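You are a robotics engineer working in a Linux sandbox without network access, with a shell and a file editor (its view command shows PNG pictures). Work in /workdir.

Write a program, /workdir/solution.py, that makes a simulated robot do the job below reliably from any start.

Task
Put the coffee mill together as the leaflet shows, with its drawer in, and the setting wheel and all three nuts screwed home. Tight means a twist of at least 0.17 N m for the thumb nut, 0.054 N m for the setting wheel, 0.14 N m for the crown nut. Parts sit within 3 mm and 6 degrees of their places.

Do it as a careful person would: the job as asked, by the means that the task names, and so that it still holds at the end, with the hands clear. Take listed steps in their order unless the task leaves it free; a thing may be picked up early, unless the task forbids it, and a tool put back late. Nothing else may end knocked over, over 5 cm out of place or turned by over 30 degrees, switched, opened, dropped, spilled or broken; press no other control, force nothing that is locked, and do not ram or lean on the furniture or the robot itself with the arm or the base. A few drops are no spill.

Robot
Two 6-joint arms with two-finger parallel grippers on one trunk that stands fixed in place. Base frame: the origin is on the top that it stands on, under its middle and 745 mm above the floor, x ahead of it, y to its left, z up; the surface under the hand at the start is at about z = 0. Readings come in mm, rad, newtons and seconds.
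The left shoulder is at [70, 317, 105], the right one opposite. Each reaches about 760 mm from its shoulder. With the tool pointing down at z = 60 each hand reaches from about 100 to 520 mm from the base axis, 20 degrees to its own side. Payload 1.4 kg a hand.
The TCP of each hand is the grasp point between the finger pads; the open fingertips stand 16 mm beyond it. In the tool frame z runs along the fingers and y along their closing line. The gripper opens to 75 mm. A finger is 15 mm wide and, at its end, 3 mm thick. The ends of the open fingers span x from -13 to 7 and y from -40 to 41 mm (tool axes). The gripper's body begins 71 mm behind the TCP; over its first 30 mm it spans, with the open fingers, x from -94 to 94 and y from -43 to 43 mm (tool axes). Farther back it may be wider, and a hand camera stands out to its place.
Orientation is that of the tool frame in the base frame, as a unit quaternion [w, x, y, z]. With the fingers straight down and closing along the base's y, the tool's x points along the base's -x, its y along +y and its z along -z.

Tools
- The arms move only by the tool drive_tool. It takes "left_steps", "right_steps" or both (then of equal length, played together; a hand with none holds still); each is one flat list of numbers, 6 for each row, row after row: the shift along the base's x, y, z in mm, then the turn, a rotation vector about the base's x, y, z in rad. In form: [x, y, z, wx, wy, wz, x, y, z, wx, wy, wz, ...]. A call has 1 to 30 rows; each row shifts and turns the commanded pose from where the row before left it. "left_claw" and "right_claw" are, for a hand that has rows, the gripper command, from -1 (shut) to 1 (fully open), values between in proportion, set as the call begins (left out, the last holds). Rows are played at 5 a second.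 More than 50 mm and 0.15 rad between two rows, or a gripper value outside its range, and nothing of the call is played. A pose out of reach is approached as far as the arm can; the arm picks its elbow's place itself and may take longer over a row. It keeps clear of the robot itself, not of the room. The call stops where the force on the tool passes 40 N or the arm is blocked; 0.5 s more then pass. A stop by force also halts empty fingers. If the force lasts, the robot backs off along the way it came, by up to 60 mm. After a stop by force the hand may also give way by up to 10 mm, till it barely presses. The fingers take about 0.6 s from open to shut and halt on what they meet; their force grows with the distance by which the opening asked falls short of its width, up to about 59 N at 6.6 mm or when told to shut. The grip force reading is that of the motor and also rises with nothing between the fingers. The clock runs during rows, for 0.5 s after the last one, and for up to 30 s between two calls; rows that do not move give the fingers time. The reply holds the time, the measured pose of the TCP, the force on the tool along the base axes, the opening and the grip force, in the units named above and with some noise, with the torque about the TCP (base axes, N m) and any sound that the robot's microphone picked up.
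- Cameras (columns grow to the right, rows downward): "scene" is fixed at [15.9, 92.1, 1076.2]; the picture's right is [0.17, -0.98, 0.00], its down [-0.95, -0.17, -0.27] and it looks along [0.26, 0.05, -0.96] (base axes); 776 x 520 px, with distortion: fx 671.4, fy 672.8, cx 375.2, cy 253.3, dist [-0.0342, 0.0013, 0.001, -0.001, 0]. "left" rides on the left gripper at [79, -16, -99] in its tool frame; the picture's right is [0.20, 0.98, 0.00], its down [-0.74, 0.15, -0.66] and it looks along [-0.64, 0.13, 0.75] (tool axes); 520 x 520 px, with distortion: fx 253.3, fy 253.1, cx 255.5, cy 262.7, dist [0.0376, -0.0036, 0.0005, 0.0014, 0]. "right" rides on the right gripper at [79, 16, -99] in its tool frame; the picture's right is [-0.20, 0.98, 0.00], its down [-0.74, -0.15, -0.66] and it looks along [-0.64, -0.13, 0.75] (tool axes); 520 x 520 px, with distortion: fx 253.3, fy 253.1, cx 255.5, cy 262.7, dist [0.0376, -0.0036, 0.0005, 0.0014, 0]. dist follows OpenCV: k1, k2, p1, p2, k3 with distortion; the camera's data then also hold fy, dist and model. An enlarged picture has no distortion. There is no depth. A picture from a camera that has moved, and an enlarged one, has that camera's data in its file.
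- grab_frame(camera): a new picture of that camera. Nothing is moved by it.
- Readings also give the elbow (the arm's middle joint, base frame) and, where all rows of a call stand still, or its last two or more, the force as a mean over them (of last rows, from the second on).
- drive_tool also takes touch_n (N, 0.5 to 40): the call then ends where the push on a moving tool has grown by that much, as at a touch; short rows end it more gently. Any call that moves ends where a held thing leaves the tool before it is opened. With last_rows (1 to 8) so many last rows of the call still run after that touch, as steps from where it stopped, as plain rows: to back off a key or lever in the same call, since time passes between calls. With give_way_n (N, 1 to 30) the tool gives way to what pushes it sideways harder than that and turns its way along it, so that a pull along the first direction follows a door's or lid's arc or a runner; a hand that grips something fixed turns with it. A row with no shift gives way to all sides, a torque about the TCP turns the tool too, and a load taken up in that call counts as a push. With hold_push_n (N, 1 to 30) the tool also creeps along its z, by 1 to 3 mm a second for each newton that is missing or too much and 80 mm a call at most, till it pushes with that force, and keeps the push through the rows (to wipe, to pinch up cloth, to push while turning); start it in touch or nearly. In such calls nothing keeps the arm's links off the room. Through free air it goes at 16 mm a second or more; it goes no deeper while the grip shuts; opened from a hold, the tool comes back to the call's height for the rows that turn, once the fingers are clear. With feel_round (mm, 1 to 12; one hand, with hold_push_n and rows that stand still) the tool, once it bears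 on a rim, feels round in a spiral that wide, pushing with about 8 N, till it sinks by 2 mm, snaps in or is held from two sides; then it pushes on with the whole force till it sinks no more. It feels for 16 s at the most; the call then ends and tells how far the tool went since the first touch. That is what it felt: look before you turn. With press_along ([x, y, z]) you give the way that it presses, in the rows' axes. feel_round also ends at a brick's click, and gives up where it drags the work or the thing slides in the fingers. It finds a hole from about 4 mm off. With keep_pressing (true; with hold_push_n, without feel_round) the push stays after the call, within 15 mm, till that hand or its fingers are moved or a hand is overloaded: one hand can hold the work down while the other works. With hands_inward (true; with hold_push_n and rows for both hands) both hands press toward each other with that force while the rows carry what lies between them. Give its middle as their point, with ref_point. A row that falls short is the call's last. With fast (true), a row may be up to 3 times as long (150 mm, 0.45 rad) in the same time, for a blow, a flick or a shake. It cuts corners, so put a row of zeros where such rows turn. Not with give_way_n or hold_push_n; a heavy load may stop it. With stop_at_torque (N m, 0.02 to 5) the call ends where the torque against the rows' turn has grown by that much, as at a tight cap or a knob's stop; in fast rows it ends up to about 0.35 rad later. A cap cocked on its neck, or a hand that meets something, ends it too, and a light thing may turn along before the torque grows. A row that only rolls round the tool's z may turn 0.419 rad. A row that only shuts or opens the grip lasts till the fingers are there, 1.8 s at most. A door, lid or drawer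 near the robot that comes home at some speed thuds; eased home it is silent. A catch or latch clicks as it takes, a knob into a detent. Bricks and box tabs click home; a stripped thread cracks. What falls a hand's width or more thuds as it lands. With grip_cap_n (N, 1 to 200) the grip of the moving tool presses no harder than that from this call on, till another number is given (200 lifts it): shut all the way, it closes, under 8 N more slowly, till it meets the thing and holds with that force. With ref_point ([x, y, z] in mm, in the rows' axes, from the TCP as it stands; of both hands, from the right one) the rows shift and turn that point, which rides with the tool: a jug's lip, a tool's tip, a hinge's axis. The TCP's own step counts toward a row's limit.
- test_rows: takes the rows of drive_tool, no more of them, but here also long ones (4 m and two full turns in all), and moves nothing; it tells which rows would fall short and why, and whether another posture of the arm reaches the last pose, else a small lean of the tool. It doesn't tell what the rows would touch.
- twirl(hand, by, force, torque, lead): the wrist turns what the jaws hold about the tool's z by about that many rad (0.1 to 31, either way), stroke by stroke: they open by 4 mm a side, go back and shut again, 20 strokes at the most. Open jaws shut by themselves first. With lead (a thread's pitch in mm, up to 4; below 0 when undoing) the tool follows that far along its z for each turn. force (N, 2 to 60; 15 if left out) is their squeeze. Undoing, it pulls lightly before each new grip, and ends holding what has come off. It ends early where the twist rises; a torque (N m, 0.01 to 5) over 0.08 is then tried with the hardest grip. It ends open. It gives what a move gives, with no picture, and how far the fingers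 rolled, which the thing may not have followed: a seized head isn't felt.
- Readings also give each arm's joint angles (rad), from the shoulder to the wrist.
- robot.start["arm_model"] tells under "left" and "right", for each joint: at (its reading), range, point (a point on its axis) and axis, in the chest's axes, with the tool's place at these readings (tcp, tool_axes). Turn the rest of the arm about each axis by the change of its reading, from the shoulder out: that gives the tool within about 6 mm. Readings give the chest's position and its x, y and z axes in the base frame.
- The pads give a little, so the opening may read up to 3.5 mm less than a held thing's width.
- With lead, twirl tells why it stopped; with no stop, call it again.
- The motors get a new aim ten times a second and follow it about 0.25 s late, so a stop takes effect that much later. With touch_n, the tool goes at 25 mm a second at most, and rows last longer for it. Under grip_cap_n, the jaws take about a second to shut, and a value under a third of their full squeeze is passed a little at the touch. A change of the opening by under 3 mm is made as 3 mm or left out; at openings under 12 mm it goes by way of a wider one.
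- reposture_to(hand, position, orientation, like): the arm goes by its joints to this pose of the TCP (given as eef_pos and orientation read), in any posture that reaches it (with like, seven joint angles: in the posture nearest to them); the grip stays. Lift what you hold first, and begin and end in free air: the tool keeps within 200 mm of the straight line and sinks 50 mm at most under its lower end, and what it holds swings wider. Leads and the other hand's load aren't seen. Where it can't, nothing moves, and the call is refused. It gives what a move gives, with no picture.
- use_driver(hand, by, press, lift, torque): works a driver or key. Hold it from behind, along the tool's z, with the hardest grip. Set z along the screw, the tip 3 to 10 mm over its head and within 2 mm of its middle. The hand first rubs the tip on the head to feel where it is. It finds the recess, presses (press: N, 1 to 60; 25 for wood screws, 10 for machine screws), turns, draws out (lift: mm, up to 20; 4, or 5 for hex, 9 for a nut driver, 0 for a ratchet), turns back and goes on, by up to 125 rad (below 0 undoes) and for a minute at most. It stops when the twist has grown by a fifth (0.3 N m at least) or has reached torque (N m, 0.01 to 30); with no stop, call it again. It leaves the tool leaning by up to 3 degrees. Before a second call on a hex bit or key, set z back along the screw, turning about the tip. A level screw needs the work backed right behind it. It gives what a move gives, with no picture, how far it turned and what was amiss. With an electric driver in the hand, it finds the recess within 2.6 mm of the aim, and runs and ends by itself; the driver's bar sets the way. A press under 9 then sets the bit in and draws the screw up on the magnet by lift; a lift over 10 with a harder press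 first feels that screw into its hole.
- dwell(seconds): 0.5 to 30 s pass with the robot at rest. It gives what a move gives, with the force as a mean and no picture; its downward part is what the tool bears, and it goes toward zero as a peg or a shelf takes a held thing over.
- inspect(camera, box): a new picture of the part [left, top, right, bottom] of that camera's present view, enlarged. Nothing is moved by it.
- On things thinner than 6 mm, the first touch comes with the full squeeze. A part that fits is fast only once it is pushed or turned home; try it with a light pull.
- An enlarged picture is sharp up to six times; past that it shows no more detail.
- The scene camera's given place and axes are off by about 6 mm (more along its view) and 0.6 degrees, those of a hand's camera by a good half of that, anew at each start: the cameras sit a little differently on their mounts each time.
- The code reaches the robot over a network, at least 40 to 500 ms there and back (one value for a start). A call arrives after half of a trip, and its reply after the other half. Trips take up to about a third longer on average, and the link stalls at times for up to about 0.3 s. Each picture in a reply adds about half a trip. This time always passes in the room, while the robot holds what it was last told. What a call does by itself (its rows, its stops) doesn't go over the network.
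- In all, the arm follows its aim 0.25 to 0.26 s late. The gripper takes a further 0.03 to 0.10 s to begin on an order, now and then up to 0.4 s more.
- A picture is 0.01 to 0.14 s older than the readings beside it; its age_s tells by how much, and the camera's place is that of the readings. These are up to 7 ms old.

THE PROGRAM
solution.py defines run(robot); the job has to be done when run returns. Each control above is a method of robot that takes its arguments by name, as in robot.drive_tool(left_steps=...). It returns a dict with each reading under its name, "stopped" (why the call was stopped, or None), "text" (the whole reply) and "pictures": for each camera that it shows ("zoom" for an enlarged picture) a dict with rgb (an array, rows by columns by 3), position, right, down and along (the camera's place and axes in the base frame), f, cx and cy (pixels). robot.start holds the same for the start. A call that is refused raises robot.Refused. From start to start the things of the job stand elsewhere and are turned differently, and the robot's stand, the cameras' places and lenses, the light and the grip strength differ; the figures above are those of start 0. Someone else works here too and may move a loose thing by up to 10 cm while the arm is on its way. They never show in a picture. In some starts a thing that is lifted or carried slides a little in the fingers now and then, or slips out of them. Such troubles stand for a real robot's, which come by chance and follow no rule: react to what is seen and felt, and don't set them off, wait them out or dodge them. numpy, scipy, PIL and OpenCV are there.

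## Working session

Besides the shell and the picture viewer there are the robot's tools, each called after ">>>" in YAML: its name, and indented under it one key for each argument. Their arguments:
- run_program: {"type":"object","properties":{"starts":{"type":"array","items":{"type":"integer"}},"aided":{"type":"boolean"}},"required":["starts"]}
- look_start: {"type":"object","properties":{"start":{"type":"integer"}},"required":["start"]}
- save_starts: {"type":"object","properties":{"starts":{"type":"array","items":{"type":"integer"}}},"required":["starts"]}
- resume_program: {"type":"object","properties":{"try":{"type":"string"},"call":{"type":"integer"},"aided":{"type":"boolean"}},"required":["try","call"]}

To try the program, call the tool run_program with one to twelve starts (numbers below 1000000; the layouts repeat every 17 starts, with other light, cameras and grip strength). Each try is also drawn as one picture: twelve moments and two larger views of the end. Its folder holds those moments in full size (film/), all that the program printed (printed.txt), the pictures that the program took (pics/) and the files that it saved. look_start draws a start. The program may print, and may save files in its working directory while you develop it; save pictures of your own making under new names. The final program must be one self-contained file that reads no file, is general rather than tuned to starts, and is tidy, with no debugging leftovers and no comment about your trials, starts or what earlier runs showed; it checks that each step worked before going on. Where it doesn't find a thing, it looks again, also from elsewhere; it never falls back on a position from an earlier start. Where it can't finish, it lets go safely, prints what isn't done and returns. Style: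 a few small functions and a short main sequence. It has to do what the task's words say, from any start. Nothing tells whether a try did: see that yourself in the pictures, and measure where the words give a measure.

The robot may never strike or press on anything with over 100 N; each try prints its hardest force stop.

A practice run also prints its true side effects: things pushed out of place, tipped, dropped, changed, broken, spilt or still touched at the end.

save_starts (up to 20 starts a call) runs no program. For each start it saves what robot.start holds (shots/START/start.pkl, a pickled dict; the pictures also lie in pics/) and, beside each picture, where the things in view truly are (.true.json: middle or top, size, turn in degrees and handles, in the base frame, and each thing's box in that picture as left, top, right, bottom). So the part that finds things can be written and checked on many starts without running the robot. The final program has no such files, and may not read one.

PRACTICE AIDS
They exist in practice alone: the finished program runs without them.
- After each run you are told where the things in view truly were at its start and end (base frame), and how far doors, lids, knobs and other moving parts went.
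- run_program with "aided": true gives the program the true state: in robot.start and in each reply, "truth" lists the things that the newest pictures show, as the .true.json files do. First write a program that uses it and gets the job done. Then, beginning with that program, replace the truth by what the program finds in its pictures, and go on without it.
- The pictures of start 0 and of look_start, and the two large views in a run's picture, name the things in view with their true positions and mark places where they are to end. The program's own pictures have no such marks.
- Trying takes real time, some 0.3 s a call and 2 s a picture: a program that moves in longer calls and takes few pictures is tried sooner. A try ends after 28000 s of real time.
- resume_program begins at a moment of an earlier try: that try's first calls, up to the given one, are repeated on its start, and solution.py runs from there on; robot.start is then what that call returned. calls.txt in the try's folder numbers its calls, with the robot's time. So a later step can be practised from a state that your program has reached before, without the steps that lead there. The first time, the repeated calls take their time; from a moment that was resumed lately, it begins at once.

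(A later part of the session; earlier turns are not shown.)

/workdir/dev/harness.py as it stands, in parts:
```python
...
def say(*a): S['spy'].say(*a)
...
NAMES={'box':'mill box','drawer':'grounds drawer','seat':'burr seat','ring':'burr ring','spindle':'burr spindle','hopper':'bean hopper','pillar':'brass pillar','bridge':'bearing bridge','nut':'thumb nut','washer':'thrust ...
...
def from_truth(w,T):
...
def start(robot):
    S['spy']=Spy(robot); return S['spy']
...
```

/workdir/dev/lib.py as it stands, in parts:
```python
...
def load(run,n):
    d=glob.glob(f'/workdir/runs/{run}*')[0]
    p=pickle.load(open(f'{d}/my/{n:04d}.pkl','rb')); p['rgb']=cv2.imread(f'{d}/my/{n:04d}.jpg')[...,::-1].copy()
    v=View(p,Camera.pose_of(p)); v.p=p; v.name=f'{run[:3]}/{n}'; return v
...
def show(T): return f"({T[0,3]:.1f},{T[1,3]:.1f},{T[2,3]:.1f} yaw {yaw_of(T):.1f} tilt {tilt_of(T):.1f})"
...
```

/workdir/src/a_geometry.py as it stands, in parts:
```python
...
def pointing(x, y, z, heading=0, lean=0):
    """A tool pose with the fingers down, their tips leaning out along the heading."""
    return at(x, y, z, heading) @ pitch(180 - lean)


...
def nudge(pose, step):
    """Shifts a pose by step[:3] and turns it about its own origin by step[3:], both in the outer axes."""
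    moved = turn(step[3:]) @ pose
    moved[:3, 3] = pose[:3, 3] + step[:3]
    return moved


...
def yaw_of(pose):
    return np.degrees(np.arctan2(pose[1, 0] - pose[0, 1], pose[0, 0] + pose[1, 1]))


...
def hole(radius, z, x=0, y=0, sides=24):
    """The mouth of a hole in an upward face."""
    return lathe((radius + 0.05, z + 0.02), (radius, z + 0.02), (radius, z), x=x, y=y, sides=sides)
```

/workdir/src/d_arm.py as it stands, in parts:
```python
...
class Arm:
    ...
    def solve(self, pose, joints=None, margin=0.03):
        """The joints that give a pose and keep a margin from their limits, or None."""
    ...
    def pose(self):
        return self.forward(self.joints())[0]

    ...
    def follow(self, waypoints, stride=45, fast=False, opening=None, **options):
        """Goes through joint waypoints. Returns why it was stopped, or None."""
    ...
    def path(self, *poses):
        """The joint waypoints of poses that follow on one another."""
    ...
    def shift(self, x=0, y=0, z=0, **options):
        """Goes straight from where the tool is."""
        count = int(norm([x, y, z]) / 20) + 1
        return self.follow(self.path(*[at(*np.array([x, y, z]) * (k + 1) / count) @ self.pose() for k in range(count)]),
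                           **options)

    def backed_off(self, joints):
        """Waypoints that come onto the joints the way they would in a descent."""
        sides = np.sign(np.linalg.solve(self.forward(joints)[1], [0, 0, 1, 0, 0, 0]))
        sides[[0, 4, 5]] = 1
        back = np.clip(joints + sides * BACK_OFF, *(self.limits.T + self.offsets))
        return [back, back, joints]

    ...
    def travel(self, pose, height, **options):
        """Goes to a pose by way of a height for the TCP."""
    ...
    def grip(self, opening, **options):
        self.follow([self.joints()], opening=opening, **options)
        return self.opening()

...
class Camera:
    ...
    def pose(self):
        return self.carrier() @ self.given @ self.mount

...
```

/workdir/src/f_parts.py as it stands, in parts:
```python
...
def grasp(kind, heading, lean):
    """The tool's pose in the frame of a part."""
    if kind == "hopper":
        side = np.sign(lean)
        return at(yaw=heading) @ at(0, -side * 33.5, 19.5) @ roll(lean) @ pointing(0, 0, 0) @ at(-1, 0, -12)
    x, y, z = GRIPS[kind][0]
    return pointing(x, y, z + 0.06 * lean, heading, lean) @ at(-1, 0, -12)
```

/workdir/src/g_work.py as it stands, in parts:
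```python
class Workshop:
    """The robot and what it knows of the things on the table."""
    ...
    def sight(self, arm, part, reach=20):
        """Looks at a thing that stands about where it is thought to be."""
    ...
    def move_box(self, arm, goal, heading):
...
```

```bash
cd /workdir && cat src/f_parts.py src/g_work.py solution.py dev/harness.py dev/spy.py dev/lib.py
```

```text
# ---------------------------------------------------------------- the job

class Part:
    """A thing on the table. `home` is its place in the box's frame, `entry` the height at which it meets the mill."""

    def __init__(self, name, kind, home=None, entry=None):
        self.name, self.kind, self.mesh, self.home, self.entry = name, kind, MESHES[kind], home, entry
        self.pose = None
        self.fitted = False


def parts_in_order():
    return [Part("drawer", "drawer", at(0, -60, 10)),
            Part("burr seat", "seat", at(z=62), 137.5),
            Part("burr ring", "ring", at(z=67), 71),
            Part("spindle", "spindle", at(z=67), 97),
            Part("hopper", "hopper", at(z=81), 160),
            Part("first pillar", "pillar", at(-50, 0, 67), 137.5),
            Part("second pillar", "pillar", at(50, 0, 67), 137.5),
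            Part("bridge", "bridge", at(z=117.7), 160),
            Part("first thumb nut", "nut", at(-50, 0, 123.7), 137.5),
            Part("second thumb nut", "nut", at(50, 0, 123.7), 137.5),
            Part("thrust washer", "washer", at(z=123.7), 160),
            Part("setting wheel", "wheel", at(z=127.7), 160),
            Part("crank", "crank", at(z=138.5), 160),
            Part("crown nut", "crown", at(z=147.5), 160)]


# How a kind of part is taken: the point between the pads, the width there, and the headings that the tool may have.
GRIPS = {"box": ((50, 0, 76), 6, None), "drawer": ((0, -22, 19), 18, (90,)), "seat": ((0, 0, 5.2), 62, (0, 180)),
         "ring": ((0, 0, 11), 52, None), "spindle": ((0, 0, 48), 10, None), "pillar": ((0, 0, 36), 14, None),
         "bridge": ((0, 0, 3.5), 20, (0, 180)), "nut": ((0, 0, 6.5), 25, None), "washer": ((0, 0, 2.5), 22, None),
         "wheel": ((0, 0, 6), 34, None), "crank": ((0, 0, 5), 20, (0, 180)), "crown": ((0, 0, 7.5), 22, None)}


def grasp(kind, heading, lean):
    """The tool's pose in the frame of a part."""
    if kind == "hopper":
        side = np.sign(lean)
        return at(yaw=heading) @ at(0, -side * 33.5, 19.5) @ roll(lean) @ pointing(0, 0, 0) @ at(-1, 0, -12)
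    x, y, z = GRIPS[kind][0]
    return pointing(x, y, z + 0.06 * lean, heading, lean) @ at(-1, 0, -12)


class Workshop:
    """The robot and what it knows of the things on the table."""

    def __init__(self, robot):
        self.link = Link(robot)
        self.arms = [Arm(self.link, side) for side in ("left", "right")]
        self.cameras = {arm: Camera(self.link, arm.side, arm) for arm in self.arms}
        self.scene = Camera(self.link, "scene")
        self.box, self.parts = Part("box", "box"), parts_in_order()
        self.boards = [Part("board", "board"), Part("board", "board")]

    def mill(self):
        return sum((part.mesh.moved(part.home) for part in self.parts if part.fitted), self.box.mesh)

    def hands(self):
        return [mesh for arm in self.arms for mesh in arm.meshes()]

    def others(self, *but):
        """The meshes of the hands and of all things but some."""
        things = [(part.mesh, part.pose) for part in self.parts if not part.fitted and part not in but]
        things += [] if self.box in but else [(self.mill(), self.box.pose)]
        return self.hands() + [mesh.moved(pose) for mesh, pose in things if pose is not None]

    def other(self, arm):
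        return self.arms[arm is self.arms[0]]

    def park(self, arm):
        side = np.sign(arm.foot[1])
        arm.travel(pointing(*(arm.foot + [20, side * 250]), 170, side * 85, 20), 220, opening=FULL_OPENING)

    def calibrate(self):
        calibration = self.calibration = Calibration([*self.cameras.values(), self.scene], [self.box, *self.boards])
        for arm, camera in self.cameras.items():
            board = min(self.boards, key=lambda board: arm.distance(board.pose))
            stations = [(board, 0, 12, 185), (board, 55, 12, 160), (board, -55, 22, 160), (self.box, 0, 12, 190),
                        (self.box, 60, 20, 185), (self.box, -60, 15, 175), (self.box, 0, 35, 200)]
            for number, (thing, spin, lean, height) in enumerate(stations):
                bearing = arm.bearing(thing.pose)
                ahead = height * np.tan(np.radians(lean + 25)) * 0.6
                goal = at(*thing.pose[:2, 3], height, bearing + spin) @ pointing(-ahead, 0, 0, 0, lean)
                while arm.solve(goal, margin=0.08) is None or not 150 < arm.distance(goal) < 420:
                    goal[:2, 3] += 0.1 * (apply(at(*arm.foot, 0, bearing), [260, 0, 0])[:2] - goal[:2, 3])
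                    goal[2, 3] -= 1
                arm.travel(goal, 185, opening=(62, 30)[number == 1])
                if number < 2:
                    view = camera.look(apply(arm.pose(), [[0, -42, 25], [0, 42, 25], [0, 0, -25]]))
                    mesh, pose = fingers(arm.opening()), arm.pose()
                    found = fit([view], mesh, slide(view, mesh, pose, 7), [5, 5, 5, 1, 1, 1], [PALM.moved(pose)],
                                (16, 8, 4, 3))
                    calibration.add(camera, view, None, found)
                view = camera.look(apply(thing.pose, thing.mesh.points), 35)
                others = self.others(thing)
                found = fit([view], thing.mesh, slide(view, thing.mesh, thing.pose, 50, others), [15, 15, 15, 5, 5, 5],
                            others, (18, 10, 5, 3, 3))
                if found.support > 0.55:
                    calibration.add(camera, view, thing, found)
            self.park(arm)

    def sight(self, arm, part, reach=20):
        """Looks at a thing that stands about where it is thought to be."""
        mesh = self.mill() if part is self.box else part.mesh
        view, others = self.cameras[arm].look(apply(part.pose, mesh.points), reach), self.others(part)
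        found = fit([view], mesh, slide(view, mesh, part.pose, reach, others, np.eye(4)), [5, 5, 0.7, 0.2, 0.2, 6], others,
                    (12, 6, 4, 3))
        if found.support < 0.5:
            raise Trouble(f"the {part.name} isn't where it was")
        part.pose = at(*found.pose[:3, 3], yaw_of(found.pose))

    def take(self, arm, part, hold, above):
        """Closes the fingers on a part; hold is the tool's pose in the part's frame."""
        width = GRIPS[part.kind][1]
        arm.travel(at(z=above) @ part.pose @ hold, 185, opening=width + 16)
        self.sight(arm, part)
        arm.aim(at(z=above - 10) @ part.pose @ hold)
        self.sight(arm, part, 5)
        arm.follow(arm.backed_off(arm.path(at(z=above - 12) @ part.pose @ hold)[0])
                   + arm.path(at(z=above / 2 - 6) @ part.pose @ hold, part.pose @ hold))
        self.miss = gap(part.pose @ hold, arm.pose())
        if abs(arm.grip(0) - width + 1) > 3:
            raise Trouble(f"the fingers missed the {part.name}")
        self.hold = inv(part.pose) @ arm.pose()
        self.hold = inv(at(0, -apply(inv(self.hold), GRIPS[part.kind][0])[1], 0) @ inv(self.hold))

    def check_hold(self, arm, part, view=None):
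        pose = arm.pose() @ inv(self.hold)
        view = view or self.cameras[arm].look(apply(pose, part.mesh.points), 8)
        found = fit([view], part.mesh, pose, [2, 1, 2, 1.5, 4, 3], self.others(part), (14, 7, 4, 3), arm.pose()[:3, :3])
        self.hold, part.pose = inv(found.pose) @ arm.pose(), found.pose
        return found

    def compare(self, arm, part):
        """Looks at the mill and the held part together."""
        camera, mill = self.cameras[arm], self.mill()
        part.pose = arm.pose() @ inv(self.hold)
        wide = camera.look(apply(self.box.pose, mill.points), 12)
        close = camera.look(apply(part.pose, part.mesh.points), 14)
        others = self.others(self.box)
        pose = slide(wide, mill, self.box.pose, 10, others, np.eye(4))
        self.box.pose = fit([wide, close], mill, pose, [4, 4, 1.5, 0.4, 0.4, 3], others, (10, 5, 3, 3)).pose
        self.check_hold(arm, part, close)

    def steer(self, arm, part, place, tolerance=0.5):
        """Brings the held part to a place in the box's frame."""
        for _ in range(6):
            self.compare(arm, part)
            self.miss = gap(self.box.pose @ place, part.pose)
            if norm(self.miss[:2]) < tolerance and norm(self.miss[3:5]) < 0.02:
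                return
            arm.aim(self.box.pose @ place @ self.hold)

    def move_box(self, arm, goal, heading):
        hold = grasp("box", heading, 8)
        self.take(arm, self.box, hold, 85)
        step = gap(self.box.pose, goal)
        step[2] = 0
        arm.shift(z=22)
        arm.follow(arm.path(*[at(z=22) @ nudge(self.box.pose, step * k / 8) @ self.hold for k in range(1, 9)]), stride=25)
        arm.shift(z=-22, stride=8)
        self.box.pose = nudge(self.box.pose, step)
        arm.grip(24)
        arm.shift(z=75)
        self.sight(arm, self.box)
import sys; sys.path.insert(0,'/workdir/dev')
from harness import *
def run(robot):
    w=restore(robot,'012','cal'); L,R=w.arms
    w.move_box(L,at(235,105,0,180),90); say('miss',g6(w.miss),show(w.box.pose),truth_of('box'))
    save(w,'box')
    d=w.parts[0]; hold=grasp('drawer',90,25)
    w.take(L,d,hold,45); say('miss',g6(w.miss),L.opening())
    L.shift(z=50); w.check_hold(L,d); say(show(d.pose))
    place=at(0,-108,2.5)@d.home
    L.travel(at(z=25)@w.box.pose@place@w.hold,130); w.compare(L,d)
    L.aim(w.box.pose@place@w.hold); w.steer(L,d,place,.8); say('miss',g6(w.miss))
    save(w,'drawer0')
    for y,z in ((-85,2),(-50,1),(-10,.7),(2,.7)):
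        L.follow(L.path(w.box.pose@at(0,y,z)@d.home@w.hold),stride=12); say(y,g6(gap(w.box.pose@at(0,y,z)@d.home@w.hold,L.pose())),L.reading('force'))
    L.grip(34); L.shift(*w.box.pose[:3,:3]@[0,-15,40]); d.fitted=True; w.sight(L,w.box); say(truth_of('drawer'),truth_of('box'))
    save(w,'drawer')
from lib import *
import lib
from spy import Spy
S={}
def say(*a): S['spy'].say(*a)
_fit=lib.fit
def logged_fit(views,mesh,pose,slack,others=(),*a,**k):
    r=_fit(views,mesh,pose,slack,others,*a,**k)
    who=sys._getframe(1).f_code.co_name; kind=[n for n,m in MESHES.items() if m is mesh]
    if who not in S.get('quiet',()):
        say('  fit',who,kind[0] if kind else '-',[v.n for v in views],f'{r.support:.2f}',show(r.pose),g6(gap(pose,r.pose)))
        for v in views:
            v.overlay=draw(v,[mesh.moved(r.pose)],others,getattr(v,'overlay',None),col=(0,255,255) if r.support>.5 else (0,0,255))
            cv2.imwrite(f'my/{v.n:04d}_fit.jpg',v.overlay)
    return r
lib.fit=logged_fit; fit=logged_fit
_look=Camera.look
def look(self,*a,**k):
    v=_look(self,*a,**k); v.n=S['spy'].n; pickle.dump(v.pose,open(f'my/{v.n:04d}.pose','wb')); return v
Camera.look=look
NAMES={'box':'mill box','drawer':'grounds drawer','seat':'burr seat','ring':'burr ring','spindle':'burr spindle','hopper':'bean hopper','pillar':'brass pillar','bridge':'bearing bridge','nut':'thumb nut','washer':'thrust washer','wheel':'setting wheel','crank':'mill crank','crown':'crown nut'}
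def true_pose(t,kind):
    p=MESHES[kind].points; c=(p.min(0)+p.max(0))/2
    if kind=='spindle': c[2]-=5
    return at(*t['centre'],t['yaw'])@at(*-c)
def from_truth(w,T):
    used=[]
    for p in [w.box]+w.parts:
        for t in T:
            if t['name']==NAMES[p.kind] and not any(t is u for u in used): used.append(t); p.pose=true_pose(t,p.kind); break
    w.box.pose[2,3]=0
    P={p.kind:p.pose for p in w.parts}
    w.boards[0].pose=P['ring']@at(-4,-75,0); w.boards[1].pose=P['wheel']@at(-30,35,0)
    for b in w.boards: b.pose[2,3]=0
def truth_of(kind):
    return [(t['centre'],t['yaw'],t.get('tilt'),t['foot_top_z']) for t in S['spy'].truth if t['name']==NAMES[kind]]
def start(robot):
    S['spy']=Spy(robot); return S['spy']
def save(w,tag):
    r,w.link.robot=w.link.robot,None
    pickle.dump((w,S['spy'].n+S.get('base',0)),open(f'state_{tag}.pkl','wb')); w.link.robot=r; say('saved',tag,'call',S['spy'].n+S.get('base',0))
def restore(robot,run,tag):
    spy=start(robot); w,S['base']=pickle.load(open(glob.glob(f'/workdir/runs/{run}*')[0]+f'/state_{tag}.pkl','rb')); w.link.robot=spy
    if 'left_eef_pos' in robot.start: w.link.readings=robot.start
    else: spy.last=w.link.readings
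    for p in w.parts+[w.box]: p.mesh=MESHES[p.kind]
    return w
import json,time,os,pickle,cv2,numpy as np
class Spy:
    def __init__(s,robot):
        s._r=robot; s.start=robot.start; s.n=0; s.f=open('log.jsonl','w'); s.last=robot.start; s.truth=robot.start.get('truth'); s.Refused=robot.Refused; s.log=open('out.txt','w')
        os.makedirs('my',exist_ok=True)
    def say(s,*a):
        print(f"[{s.n} t={s.last['time']:.0f}]",*a,file=s.log); s.log.flush()
    def __getattr__(s,name):
        def call(**k):
            t=time.time(); r=getattr(s._r,name)(**k); s.n+=1
            if 'left_eef_pos' in r: s.last=r
            if r.get('truth'): s.truth=r['truth']
            s.f.write(json.dumps(dict(n=s.n,name=name,args=k,wall=time.time()-t,r={a:b for a,b in r.items() if a not in('pictures',)}),default=lambda o:np.asarray(o).tolist())+'\n'); s.f.flush()
            extra=[l for l in r.get('text','').split('\n') if not l.startswith(('time:','left_','right_','chest','left joints allow','right joints allow')) and 'of its own' not in l and name not in ('grab_frame','inspect')]
            if extra or r.get('stopped'): s.say('   >>',name,r.get('stopped'),'|'.join(extra))
            for c,p in r.get('pictures',{}).items():
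                cv2.imwrite(f'my/{s.n:04d}.jpg',p['rgb'][...,::-1],[1,95])
                pickle.dump(dict({a:b for a,b in p.items() if a!='rgb'},camera=k.get('camera'),truth=r.get('truth'),read={a:b for a,b in s.last.items() if a not in('pictures','text','truth')}),open(f'my/{s.n:04d}.pkl','wb'))
            return r
        return call
import glob as _g
for _f in sorted(_g.glob('/workdir/src/*.py')): exec(compile(open(_f).read(),_f,'exec'))
import pickle,json,glob,sys,os
np.set_printoptions(precision=2,suppress=True,linewidth=200)
def load(run,n):
    d=glob.glob(f'/workdir/runs/{run}*')[0]
    p=pickle.load(open(f'{d}/my/{n:04d}.pkl','rb')); p['rgb']=cv2.imread(f'{d}/my/{n:04d}.jpg')[...,::-1].copy()
    v=View(p,Camera.pose_of(p)); v.p=p; v.name=f'{run[:3]}/{n}'; return v
def draw(v,meshes,others=(),im=None,col=(0,255,255),spacing=5):
    im=v.rgb[...,::-1].copy() if im is None else im
    for m in meshes:
        P,_=v.contour(m,[o for o in list(meshes)+list(others) if o is not m],spacing)
        for u in v.pixels(P): cv2.circle(im,tuple(int(x) for x in np.rint(u*16)),10,col,-1,cv2.LINE_AA,4)
    return im
def mont(name,g,cols=3):
    H=max(i.shape[0] for i in g); W=max(i.shape[1] for i in g)
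    g=[np.pad(i,((0,H-i.shape[0]),(0,W-i.shape[1]),(0,0))) for i in g]
    while len(g)%cols: g.append(np.zeros_like(g[0]))
    cv2.imwrite(f'/workdir/v/{name}.png',np.vstack([np.hstack(g[i:i+cols]) for i in range(0,len(g),cols)]))
def show(T): return f"({T[0,3]:.1f},{T[1,3]:.1f},{T[2,3]:.1f} yaw {yaw_of(T):.1f} tilt {tilt_of(T):.1f})"
def g6(e): return np.r_[e[:3],np.degrees(e[3:])].round(2)
```

View /workdir/start0/pics/000_scene.png

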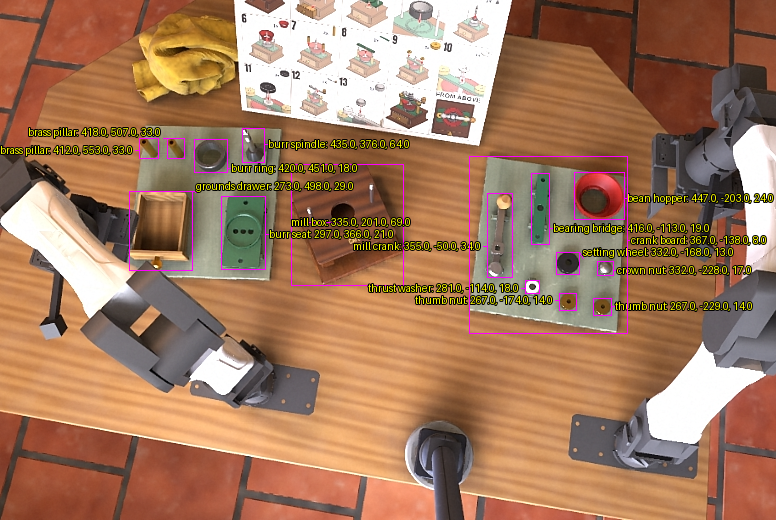

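```bash
cd /workdir && ls runs/013_start9 runs/013_start9/my runs/013_start9/film; cat runs/013_start9/out.txt; cat dev/calls.py; python3 dev/calls.py 013 1 30; cat mont.py; ls v | head -80
```

```text
runs/013_start9:
calls.txt
film
film.png
log.jsonl
my
out.txt
pics
printed.txt
solution.py

runs/013_start9/film:
00_0s.png
01_14s.png
02_19s.png
03_33s.png
04_38s.png
05_53s.png
06_59s.png
07_69s.png
08_79s.png
09_97s.png
10_103s.png
11_112s.png

runs/013_start9/my:
0002.jpg
0002.pkl
0002.pose
0002_fit.jpg
0004.jpg
0004.pkl
0004.pose
0004_fit.jpg
0012.jpg
0012.pkl
0012.pose
0012_fit.jpg
[2 t=95]   fit sight box [2] 0.81 (312.8,217.1,-0.1 yaw -80.8 tilt 0.5) [-0.02 -0.05 -0.08 -0.38 -0.37  0.05]
[4 t=97]   fit sight box [4] 0.83 (313.0,217.2,-0.0 yaw -80.8 tilt 0.5) [-0.3  -0.46  0.05 -0.32 -0.35 -0.02]
[12 t=111]   fit sight box [12] 0.19 (244.4,84.9,-0.2 yaw -179.7 tilt 0.1) [-0.31 -0.11 -0.17  0.05  0.05  0.29]
import sys,json,glob,numpy as np
run,a,b=sys.argv[1],int(sys.argv[2]),int(sys.argv[3])
for l in open(glob.glob(f'/workdir/runs/{run}*')[0]+'/log.jsonl'):
    l=json.loads(l)
    if a<=l['n']<=b and 'time' in l['r']:
        r=l['r']; k=l['args']; hs=[h for h in ('left','right') if h+'_steps' in k or k.get('hand')==h] or ['left']
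        for h in hs:
            rows=np.array(k.get(h+'_steps',[0]*6)).reshape(-1,6); s=rows.sum(0)
            print(l['n'],f"t{r['time']:.0f}",h[0],len(rows),s[:3].round(1),np.degrees(s[3:]).round(0),{x:round(y,2) for x,y in k.items() if 'steps' not in x and not isinstance(y,(list,str))} or '','p',r[h+'_eef_pos'],'F',r[h+'_force'],'T',r[h+'_wrist_torque'],'w',r[h+'_grip_width'],r[h+'_grip_force'],(r['stopped'] or '')[:40])
1 t95 l 17 [ 224.1 -375.1    2.1] [ -8.   7. -77.] {'left_claw': -0.41} p [315.2, 169.2, 169.2] F [0.6, -0.6, 1.8] T [0.03, 0.05, 0.0] w 21.8 0.1 
3 t97 l 3 [ 1.  -2.2 -8.5] [-0. -0.  0.]  p [315.4, 166.1, 159.9] F [1.0, -1.4, -0.3] T [0.0, 0.01, 0.03] w 21.8 0.0 
5 t100 l 5 [ -0.7   1.4 -74.1] [-0. -0. -0.]  p [316.4, 167.2, 88.0] F [2.3, -1.0, 0.9] T [0.05, 0.01, -0.02] w 21.8 0.1 
6 t101 l 1 [0. 0. 0.] [0. 0. 0.] {'left_claw': -1.0} p [315.7, 167.0, 87.0] F [2.2, -0.8, 1.7] T [0.07, 0.16, 0.0] w 5.4 59.3 
7 t102 l 2 [ 0.5 -0.1 22. ] [-0. -0. -0.]  p [314.7, 167.1, 99.5] F [-0.5, 1.0, -7.5] T [-0.23, -0.05, -0.02] w 5.4 58.8 
8 t107 l 16 [-138.6  -54.2   10.6] [ -3.  -0. -99.]  p [184.0, 110.2, 119.1] F [2.3, -0.9, -0.2] T [-0.02, 0.13, 0.12] w 5.8 59.0 
9 t108 l 4 [ -0.4   0.2 -22. ] [ 0. -0. -0.]  p [184.0, 110.0, 117.7] F [3.4, -0.3, 15.7] T [0.04, 0.49, 0.01] w 5.8 58.7 
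10 t110 l 1 [0. 0. 0.] [0. 0. 0.] {'left_claw': -0.36} p [179.1, 115.1, 103.1] F [0.9, 0.5, 1.8] T [0.05, 0.0, 0.0] w 23.7 0.0 
11 t111 l 4 [ 1.4 -0.7 75.1] [-0.  0.  0.]  p [179.3, 114.4, 171.9] F [-0.4, 2.4, -2.6] T [-0.03, -0.07, -0.03] w 23.7 0.0 
import sys,cv2,numpy as np,glob
# usage: mont.py out cols size run n1 n2 ... (or files)
out,cols,size=sys.argv[1],int(sys.argv[2]),int(sys.argv[3]); run=sys.argv[4]
fs=[]
for a in sys.argv[5:]:
    if a.replace('-','').isdigit():
        lo,hi=(a.split('-')+[a])[:2] if '-' in a else (a,a)
        for n in range(int(lo),int(hi)+1): fs+=sorted(glob.glob(glob.glob(f'runs/{run}*')[0]+f'/my/{n:04d}*.jpg'))
    else: fs+=sorted(glob.glob(a)) or sorted(glob.glob(glob.glob(f'runs/{run}*')[0]+'/'+a))
g=[]
for f in fs:
    im=cv2.imread(f); s=size/max(im.shape[:2]); im=cv2.resize(im,None,fx=s,fy=s,interpolation=cv2.INTER_AREA if s<1 else cv2.INTER_CUBIC)
    cv2.putText(im,f.split('/')[-1][:-4],(3,14),0,.5,(0,255,255),1); g.append(im)
H=max(i.shape[0] for i in g); W=max(i.shape[1] for i in g)
g=[np.pad(i,((0,H-i.shape[0]),(0,W-i.shape[1]),(0,0))) for i in g]
while len(g)%cols: g.append(np.zeros_like(g[0]))
cv2.imwrite(f'v/{out}.png',np.vstack([np.hstack(g[i:i+cols]) for i in range(0,len(g),cols)]))
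a.png
b.png
c.png
m0.png
m12.png
m6.png
```

```bash
cd /workdir && cat > dev/t.py <<'E'
from lib import *
st=pickle.load(open('/workdir/shots/9/start.pkl','rb'))
class R: start=st
w=Workshop(R); L,Rr=w.arms
print(np.degrees(L.limits).round())
for z in (20,45,80,130,160,180):
    o=[]
    for lean in (-10,0,10,20,30,40):
        rs=[r for r in range(40,760,10) if L.solve(pointing(60+r,300,z,0,lean)) is not None]
        o.append(f"l{lean}:{rs[0]}-{rs[-1]}" if rs else f'l{lean}:-')
    print(z,*o)
import harness as H
for s in range(17):
    T=json.load(open(glob.glob(f'/workdir/shots/{s}/pics/*scene.true.json')[0]))
    T=T if isinstance(T,list) else T['things']
    st=pickle.load(open(f'/workdir/shots/{s}/start.pkl','rb')); R.start=st; w=Workshop(R)
    try: H.from_truth(w,T)
    except Exception as e: print(s,'?',[t['name'] for t in T if t['name'] not in H.NAMES.values()]); continue
    print(s,show(w.box.pose)[:-9],[show(b.pose)[:-9] for b in w.boards], w.arms[0].foot.round(), w.arms[1].foot.round())
E
OPENBLAS_NUM_THREADS=1 python3 dev/t.py
```

```text
[[-148.  173.]
 [ -88.  118.]
 [   2.  175.]
 [ -88.   88.]
 [   2.  178.]
 [-118.  118.]]
20 l-10:40-400 l0:40-460 l10:40-500 l20:40-550 l30:60-590 l40:110-640
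45 l-10:40-390 l0:40-450 l10:40-500 l20:40-540 l30:40-580 l40:100-630
80 l-10:40-350 l0:40-420 l10:40-480 l20:40-520 l30:40-570 l40:70-620
130 l-10:120-250 l0:90-360 l10:70-440 l20:60-500 l30:50-550 l40:50-590
160 l-10:- l0:150-300 l10:100-410 l20:80-480 l30:70-530 l40:50-580
180 l-10:- l0:- l10:140-370 l20:100-460 l30:80-510 l40:60-560
0 (342.2,205.5,0.0 yaw -58.0  ['(345.1,445.8,0.0 yaw -83.0 ', '(367.0,-138.0,0.0 yaw -90.0 '] [ 60. 300.] [  60. -300.]
1 (402.8,-83.5,0.0 yaw -66.0  ['(356.5,209.2,0.0 yaw -94.0 ', '(346.5,-353.6,0.0 yaw -91.0 '] [ 60. 300.] [  60. -300.]
2 (300.5,181.6,0.0 yaw -93.0  ['(324.9,463.4,0.0 yaw -85.0 ', '(360.9,-112.8,0.0 yaw -88.0 '] [ 60. 300.] [  60. -300.]
3 (388.0,198.8,0.0 yaw -71.0  ['(344.8,474.8,0.0 yaw -96.0 ', '(354.0,-115.5,0.0 yaw -94.0 '] [ 60. 300.] [  60. -300.]
4 (387.4,211.2,0.0 yaw -60.0  ['(345.2,473.6,0.0 yaw -92.0 ', '(346.5,-108.4,0.0 yaw -89.0 '] [ 60. 300.] [  60. -300.]
5 (330.5,194.1,0.0 yaw -96.0  ['(350.9,463.7,0.0 yaw -89.0 ', '(366.0,-104.0,0.0 yaw -90.0 '] [ 60. 300.] [  60. -300.]
6 (385.5,182.1,0.0 yaw -96.0  ['(343.5,455.2,0.0 yaw -94.0 ', '(338.9,-127.8,0.0 yaw -88.0 '] [ 60. 300.] [  60. -300.]
7 (385.1,190.5,0.0 yaw -107.0  ['(353.6,452.5,0.0 yaw -95.0 ', '(343.5,-98.4,0.0 yaw -89.0 '] [ 60. 300.] [  60. -300.]
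8 (309.1,205.6,0.0 yaw -72.0  ['(331.9,452.8,0.0 yaw -86.0 ', '(355.0,-105.0,0.0 yaw -90.0 '] [ 60. 300.] [  60. -300.]
9 (306.4,215.5,0.0 yaw -80.0  ['(341.9,449.1,0.0 yaw -87.0 ', '(342.5,-105.4,0.0 yaw -89.0 '] [ 60. 300.] [  60. -300.]
10 (227.1,206.5,0.0 yaw -73.0  ['(249.3,472.9,0.0 yaw -93.0 ', '(252.9,-135.8,0.0 yaw -88.0 '] [ 60. 300.] [  60. -300.]
11 (325.5,-95.9,0.0 yaw -89.0  ['(300.0,232.1,0.0 yaw -97.0 ', '(309.0,-339.0,0.0 yaw -90.0 '] [ 60. 300.] [  60. -300.]
12 (341.5,198.6,0.0 yaw -93.0  ['(328.9,440.8,0.0 yaw -86.0 ', '(345.7,-130.5,0.0 yaw -84.0 '] [ 60. 300.] [  60. -300.]
13 (358.4,-69.7,0.0 yaw -81.0  ['(338.0,235.1,0.0 yaw -97.0 ', '(338.3,-331.1,0.0 yaw -85.0 '] [ 60. 300.] [  60. -300.]
14 (204.5,213.0,0.0 yaw -90.0  ['(257.2,470.6,0.0 yaw -92.0 ', '(255.5,-99.2,0.0 yaw -95.0 '] [ 60. 300.] [  60. -300.]
15 (361.8,206.3,0.0 yaw -67.0  ['(344.8,468.0,0.0 yaw -100.0 ', '(351.0,-140.2,0.0 yaw -92.0 '] [ 60. 300.] [  60. -300.]
16 (372.5,182.3,0.0 yaw -95.0  ['(318.4,446.9,0.0 yaw -80.0 ', '(360.4,-99.2,0.0 yaw -87.0 '] [ 60. 300.] [  60. -300.]
```

```bash
cd /workdir && python3 - <<'E'
s=open('src/g_work.py').read()
i=s.index('    def move_box')
s=s[:i]+'''    def move_box(self, arm, goal, heading):
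        """Slides the box, with the fingers spread in its hole."""
        hold = grasp("box", heading, 0)
        arm.travel(at(z=90) @ self.box.pose @ hold, 185, opening=10)
        self.sight(arm, self.box)
        arm.follow(arm.backed_off(arm.path(at(z=75) @ self.box.pose @ hold)[0])
                   + arm.path(*[at(z=z) @ self.box.pose @ hold for z in (50, 25, 0)]), stride=25)
        arm.grip(36)
        step = gap(self.box.pose, goal) * [1, 1, 0, 0, 0, 1]
        hold = inv(self.box.pose) @ arm.pose()
        arm.follow(arm.path(*[nudge(self.box.pose, step * k / 8) @ hold for k in range(1, 9)]), stride=20)
        self.box.pose = arm.pose() @ inv(hold)
        self.box.pose = at(*self.box.pose[:2, 3], 0, yaw_of(self.box.pose))
        arm.grip(10)
        arm.shift(z=90)
        self.sight(arm, self.box)
'''
open('src/g_work.py','w').write(s)
s=open('src/f_parts.py').read()
s=s.replace('"box": ((50, 0, 76), 6, None)','"box": ((0, 0, 57), 6, (90, 270))')
open('src/f_parts.py','w').write(s)
s=open('solution.py').read()
s=s.replace("at(235,105,0,180),90); say('miss',g6(w.miss),","at(305,105,0,-100),90); say(")
open('solution.py','w').write(s)
E
cat solution.py
```

```text
import sys; sys.path.insert(0,'/workdir/dev')
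from harness import *
def run(robot):
    w=restore(robot,'012','cal'); L,R=w.arms
    w.move_box(L,at(305,105,0,-100),90); say(show(w.box.pose),truth_of('box'))
    save(w,'box')
    d=w.parts[0]; hold=grasp('drawer',90,25)
    w.take(L,d,hold,45); say('miss',g6(w.miss),L.opening())
    L.shift(z=50); w.check_hold(L,d); say(show(d.pose))
    place=at(0,-108,2.5)@d.home
    L.travel(at(z=25)@w.box.pose@place@w.hold,130); w.compare(L,d)
    L.aim(w.box.pose@place@w.hold); w.steer(L,d,place,.8); say('miss',g6(w.miss))
    save(w,'drawer0')
    for y,z in ((-85,2),(-50,1),(-10,.7),(2,.7)):
        L.follow(L.path(w.box.pose@at(0,y,z)@d.home@w.hold),stride=12); say(y,g6(gap(w.box.pose@at(0,y,z)@d.home@w.hold,L.pose())),L.reading('force'))
    L.grip(34); L.shift(*w.box.pose[:3,:3]@[0,-15,40]); d.fitted=True; w.sight(L,w.box); say(truth_of('drawer'),truth_of('box'))
    save(w,'drawer')
```

>>> resume_program:
  try: "012_start9"
  call: 37
  aided: true

```text
start 9: the program crashed; ended at 158 s after 45 calls; force stops 0; side effects: none; picture: runs/014_start9/film.png
truly, at the start (base frame, mm): mill box middle [298.0, 214.0, 69.0], turned -80.0 degrees; grounds drawer middle [275.0, 508.0, 29.0], turned -87.0 degrees; burr seat middle [288.0, 375.0, 21.0], turned 3.0 degrees; burr ring middle [417.0, 449.0, 18.0], turned -87.0 degrees; burr spindle middle [426.0, 374.0, 64.0], turned -87.0 degrees; bean hopper middle [424.0, -169.0, 24.0], turned -89.0 degrees; brass pillar middle [417.0, 551.0, 33.0], turned -87.0 degrees; brass pillar middle [419.0, 506.0, 33.0], turned -87.0 degrees; bearing bridge middle [392.0, -79.0, 19.0], turned 1.0 degrees; thrust washer middle [257.0, -81.0, 18.0], turned -89.0 degrees; mill crank middle [330.0, -17.0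, 34.0], turned 1.0 degrees; thumb nut middle [243.0, -142.0, 14.0], turned -89.0 degrees; thumb nut middle [244.0, -197.0, 14.0], turned -89.0 degrees; setting wheel middle [308.0, -136.0, 13.0], turned -89.0 degrees; crown nut middle [309.0, -196.0, 17.0], turned -89.0 degrees; crank board middle [343.0, -105.0, 8.0], turned -89.0 degrees
truly, at the end (base frame, mm): mill box middle [387.0, 89.0, 69.0], turned -104.0 degrees; grounds drawer middle [275.0, 118.0, 26.0], turned -100.0 degrees; burr seat middle [288.0, 375.0, 21.0], turned 3.0 degrees; burr ring middle [417.0, 449.0, 18.0], turned -87.0 degrees; burr spindle middle [426.0, 374.0, 64.0], turned -87.0 degrees; bean hopper middle [424.0, -183.0, 24.0], turned -92.0 degrees; brass pillar middle [417.0, 551.0, 33.0], turned -87.0 degrees; brass pillar middle [419.0, 506.0, 33.0], turned -87.0 degrees; bearing bridge middle [397.0, -92.0, 19.0], turned -2.0 degrees; thrust washer middle [262.0, -87.0, 18.0], turned -92.0 degrees; mill crank middle [338.0, -27.0, 34.0], turned -2.0 degrees; thumb nut middle [245.0, -147.0, 14.0], turned -92.0 degrees; thumb nut middle [243.0, -202.0, 14.0], turned -92.0 degrees; setting wheel middle [310.0, -144.0, 13.0], turned -92.0 degrees; crown nut middle [308.0, -204.0, 17.0], turned -92.0 degrees; crank board middle [346.0, -116.0, 8.0], turned -92.0 degrees
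Traceback (most recent call last):
  File "solution.py", line 16, in run
    L.grip(34); L.shift(*w.box.pose[:3,:3]@[0,-15,40]); d.fitted=True; w.sight(L,w.box); say(truth_of('drawer'),truth_of('box'))
                                                                       ~~~~~~~^^^^^^^^^
  File "/workdir/src/g_work.py", line 68, in sight
    raise Trouble(f"the {part.name} isn't where it was")
lib.Trouble: the box isn't where it was
```

```bash
cd /workdir && cat runs/014_start9/out.txt; python3 dev/calls.py 014 1 50; python3 mont.py a 4 400 014 'my/*_fit.jpg'
```

```text
[2 t=94]   fit sight box [2] 0.88 (311.7,217.0,0.0 yaw -80.8 tilt 0.5) [-0.19 -0.51  0.04 -0.45 -0.07  0.08]
[8 t=109]   fit sight box [8] 0.88 (305.7,108.7,0.4 yaw -99.4 tilt 0.4) [ 0.38 -0.4   0.39 -0.29  0.2   0.11]
[8 t=109] (305.7,108.7,0.4 yaw -99.4 tilt 0.0) [([293.0, 108.0, 69.0], -99.0, 0, [0.0, 138.0])]
[8 t=109] saved box call 45
[10 t=114]   fit sight drawer [10] 0.75 (242.5,511.9,7.4 yaw -87.5 tilt 0.2) [ 1.37  0.08 -1.37  0.05  0.23  0.02]
[12 t=117]   fit sight drawer [12] 0.72 (242.6,512.3,7.8 yaw -87.4 tilt 0.3) [-0.34  0.07  0.38  0.27  0.22  0.13]
[14 t=121] miss [-0.99 -0.1  -0.78 -0.26  0.05  0.27] 16.8
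[16 t=122]   fit check_hold drawer [16] 0.80 (241.6,508.5,47.9 yaw -87.5 tilt 1.6) [ 0.29  0.73  0.04  0.46  0.68 -0.1 ]
[16 t=122] (241.6,508.5,47.9 yaw -87.5 tilt 1.6)
[19 t=128]   fit compare box [18, 19] 0.54 (311.1,108.2,1.2 yaw -100.3 tilt 0.2) [-1.15  2.22  0.78  0.01  0.2  -0.83]
[19 t=128]   fit check_hold drawer [19] 0.82 (139.2,139.5,47.3 yaw -97.4 tilt 0.7) [-0.23  0.61  0.   -0.2   0.32  1.98]
[22 t=131]   fit compare box [21, 22] 0.87 (311.3,114.1,1.7 yaw -98.2 tilt 0.3) [-2.56  3.99  0.5  -0.03  0.08  2.11]
[22 t=131]   fit check_hold drawer [22] 0.84 (146.9,138.2,13.3 yaw -100.3 tilt 0.2) [ 0.28 -0.05  0.05 -0.08 -0.35 -0.03]
[25 t=134]   fit compare box [24, 25] 0.85 (308.0,115.6,2.5 yaw -98.2 tilt 0.0) [-3.37  1.48  0.83 -0.02 -0.28 -0.04]
[25 t=134]   fit check_hold drawer [25] 0.83 (145.4,136.4,15.8 yaw -98.6 tilt 0.5) [-0.3   0.05 -0.14  0.28  0.52 -0.13]
[28 t=137]   fit compare box [27, 28] 0.74 (308.0,116.3,3.0 yaw -97.4 tilt 0.1) [-1.87  1.51  0.51  0.07  0.07  0.84]
[28 t=137]   fit check_hold drawer [28] 0.87 (141.1,141.7,14.6 yaw -97.8 tilt 0.5) [-0.03  0.    0.01  0.01  0.   -0.06]
[31 t=140]   fit compare box [30, 31] 0.82 (304.2,115.3,3.0 yaw -100.6 tilt 0.3) [ 0.68 -1.93  0.02 -0.29 -0.07 -3.25]
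[31 t=140]   fit check_hold drawer [31] 0.87 (140.5,138.0,15.5 yaw -97.5 tilt 0.1) [-0.   -0.01 -0.05  0.02  0.05 -0.01]
[34 t=142]   fit compare box [33, 34] 0.77 (302.9,115.2,2.9 yaw -100.9 tilt 0.3) [-0.38 -0.06 -0.15 -0.04  0.08 -0.34]
[34 t=142]   fit check_hold drawer [34] 0.85 (139.4,146.2,14.7 yaw -100.8 tilt 0.3) [ 0.01 -0.01 -0.    0.    0.04 -0.08]
[37 t=145]   fit compare box [36, 37] 0.83 (303.9,113.6,2.8 yaw -102.7 tilt 0.1) [ 0.96 -1.73 -0.06  0.17 -0.04 -1.74]
[37 t=145]   fit check_hold drawer [37] 0.84 (137.5,146.6,16.2 yaw -101.0 tilt 0.6) [-0.04 -0.   -0.03  0.06  0.06 -0.01]
[38 t=148] miss [-2.49 -3.84  0.79 -0.45  0.16  1.7 ]
[38 t=148] saved drawer0 call 75
[39 t=150] -85 [-3.72  4.55 -3.06  0.85  1.42  0.33] [-5.1  3.5  2.4]
[40 t=151] -50 [-6.61  8.15 -1.85  1.5   1.1   0.86] [-4.3  3.6  1.4]
[41 t=153] -10 [-0.84  0.02 -3.53  0.63  0.2  -0.27] [-3.3  2.7 -0.5]
[42 t=155] 2 [-3.03 -1.04 -0.93 -0.09  0.77 -0.25] [-4.   2.6 -1.6]
[45 t=158]   fit sight - [45] 0.26 (294.2,111.3,1.4 yaw -101.2 tilt 0.2) [ 2.31  0.64 -1.4  -0.07 -0.16  1.5 ]
1 t94 l 15 [ 218.1 -326.5  -11.6] [-10.  13. -77.] {'left_claw': -0.73} p [310.0, 219.4, 156.2] F [2.5, -0.9, 2.8] T [0.04, 0.05, 0.03] w 9.4 0.1 
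3 t97 l 7 [ -2.8  -3.5 -88.9] [ 0.  0. -0.]  p [306.7, 213.4, 72.4] F [1.1, -0.5, 1.0] T [0.01, 0.03, -0.01] w 9.4 0.0 
4 t103 l 1 [0. 0. 0.] [0. 0. 0.] {'left_claw': -0.04} p [305.7, 214.6, 72.0] F [0.7, -0.4, 2.6] T [0.08, 0.01, -0.01] w 30.1 0.0 
5 t106 l 8 [  -8.9 -109.3    0.2] [ -0.   0. -19.]  p [298.3, 108.1, 73.1] F [-3.1, 4.1, 1.3] T [-0.39, -0.31, 0.06] w 30.1 0.0 
6 t107 l 1 [0. 0. 0.] [0. 0. 0.] {'left_claw': -0.73} p [296.8, 106.6, 71.2] F [-1.8, 1.5, -0.2] T [0.05, 0.0, -0.07] w 9.1 0.0 
7 t109 l 5 [ 1.9 -0.7 90. ] [-0. -0.  0.]  p [299.0, 105.6, 159.1] F [-3.2, 2.9, -1.7] T [0.01, -0.04, 0.03] w 9.1 0.0 
9 t114 l 16 [-81.7 398.  -74.4] [ -3. -24.  15.] {'left_claw': -0.09} p [218.5, 505.3, 87.7] F [-0.2, 0.8, 1.7] T [0.01, 0.01, 0.03] w 34.2 0.0 
11 t117 l 3 [ -0.3  -1.4 -14.3] [-0. -1.  0.]  p [217.9, 502.7, 74.0] F [0.7, -0.2, 0.4] T [-0.04, 0.03, 0.0] w 34.2 0.0 
13 t119 l 5 [ -0.3   1.6 -35.1] [0. 0. 0.]  p [216.6, 504.2, 38.2] F [0.3, 0.0, 1.8] T [-0.01, 0.03, 0.03] w 34.2 0.1 
14 t121 l 1 [0. 0. 0.] [0. 0. 0.] {'left_claw': -1.0} p [216.6, 504.0, 37.7] F [0.1, -1.0, 0.9] T [-0.02, 0.04, 0.0] w 16.8 58.8 
15 t122 l 3 [ 1.   0.1 49.8] [-0.  0. -0.]  p [216.4, 500.5, 78.1] F [0.1, -0.2, -2.5] T [0.0, -0.01, 0.0] w 16.8 58.8 
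17 t128 l 20 [-108.  -353.8  -12.4] [  0.   0. -13.]  p [107.7, 149.1, 74.5] F [-1.0, 0.2, 0.1] T [0.01, 0.08, 0.02] w 16.8 59.1 
20 t131 l 3 [  6.2   0.2 -32.7] [-0.  1. -3.]  p [114.7, 149.2, 40.9] F [-1.0, -2.3, 0.7] T [0.08, 0.01, -0.01] w 16.8 59.5 
23 t134 l 3 [-1.6 -1.1  1.9] [-0.  0.  2.]  p [113.6, 146.8, 43.6] F [-0.4, 0.4, 0.1] T [0.03, 0.02, -0.01] w 16.8 59.1 
26 t137 l 3 [-3.8  3.1 -1.1] [ 0. -1.  0.]  p [109.4, 151.6, 42.3] F [-1.0, -0.5, 1.0] T [0.01, 0.03, 0.01] w 16.8 58.8 
29 t140 l 3 [ 0.1 -3.9  1. ] [-0. -0.  0.]  p [108.7, 148.0, 43.1] F [-2.0, -2.4, 0.5] T [0.06, 0.02, 0.06] w 16.8 59.5 
32 t142 l 3 [-1.4  9.7 -0.3] [-0. -0. -3.]  p [107.5, 157.8, 42.0] F [-1.7, -0.1, 0.6] T [0.04, 0.01, 0.03] w 16.8 59.2 
35 t145 l 3 [-1.3  1.1  0.9] [-0.  0. -0.]  p [105.9, 158.5, 43.7] F [-2.2, -0.2, 1.1] T [0.03, 0.04, 0.03] w 16.8 59.2 
38 t148 l 3 [ 2.4  4.3 -0.9] [ 0. -0. -2.]  p [108.2, 163.6, 41.9] F [-1.1, -0.4, 0.7] T [0.04, 0.09, 0.03] w 16.8 58.8 
39 t150 l 2 [21.7 -6.5  0. ] [-1.  0. -0.]  p [126.1, 161.6, 39.0] F [-5.1, 3.5, 2.4] T [-0.17, -0.24, 0.24] w 16.8 59.0 
40 t151 l 4 [ 37.  -13.2   1.5] [-1. -1. -0.]  p [156.6, 156.7, 38.8] F [-4.3, 3.6, 1.4] T [-0.1, -0.18, 0.31] w 16.8 58.9 
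41 t153 l 5 [ 44.8 -17.9   1.1] [-2. -1. -1.]  p [200.4, 138.9, 36.4] F [-3.3, 2.7, -0.5] T [-0.03, -0.09, 0.3] w 16.8 59.0 
42 t155 l 2 [12.5 -3.   3.4] [-1. -0.  0.]  p [209.8, 134.9, 39.0] F [-4.0, 2.6, -1.6] T [0.03, 0.0, 0.24] w 16.8 58.8 
43 t156 l 1 [0. 0. 0.] [0. 0. 0.] {'left_claw': -0.09} p [213.4, 130.4, 40.3] F [-3.7, 1.5, -0.2] T [0.05, -0.02, 0.14] w 33.8 0.1 
44 t158 l 3 [-13.5   3.3  40. ] [ 0. -0.  0.]  p [210.1, 127.2, 83.4] F [1.3, -0.5, 0.0] T [-0.03, -0.02, -0.01] w 33.8 0.0 
```

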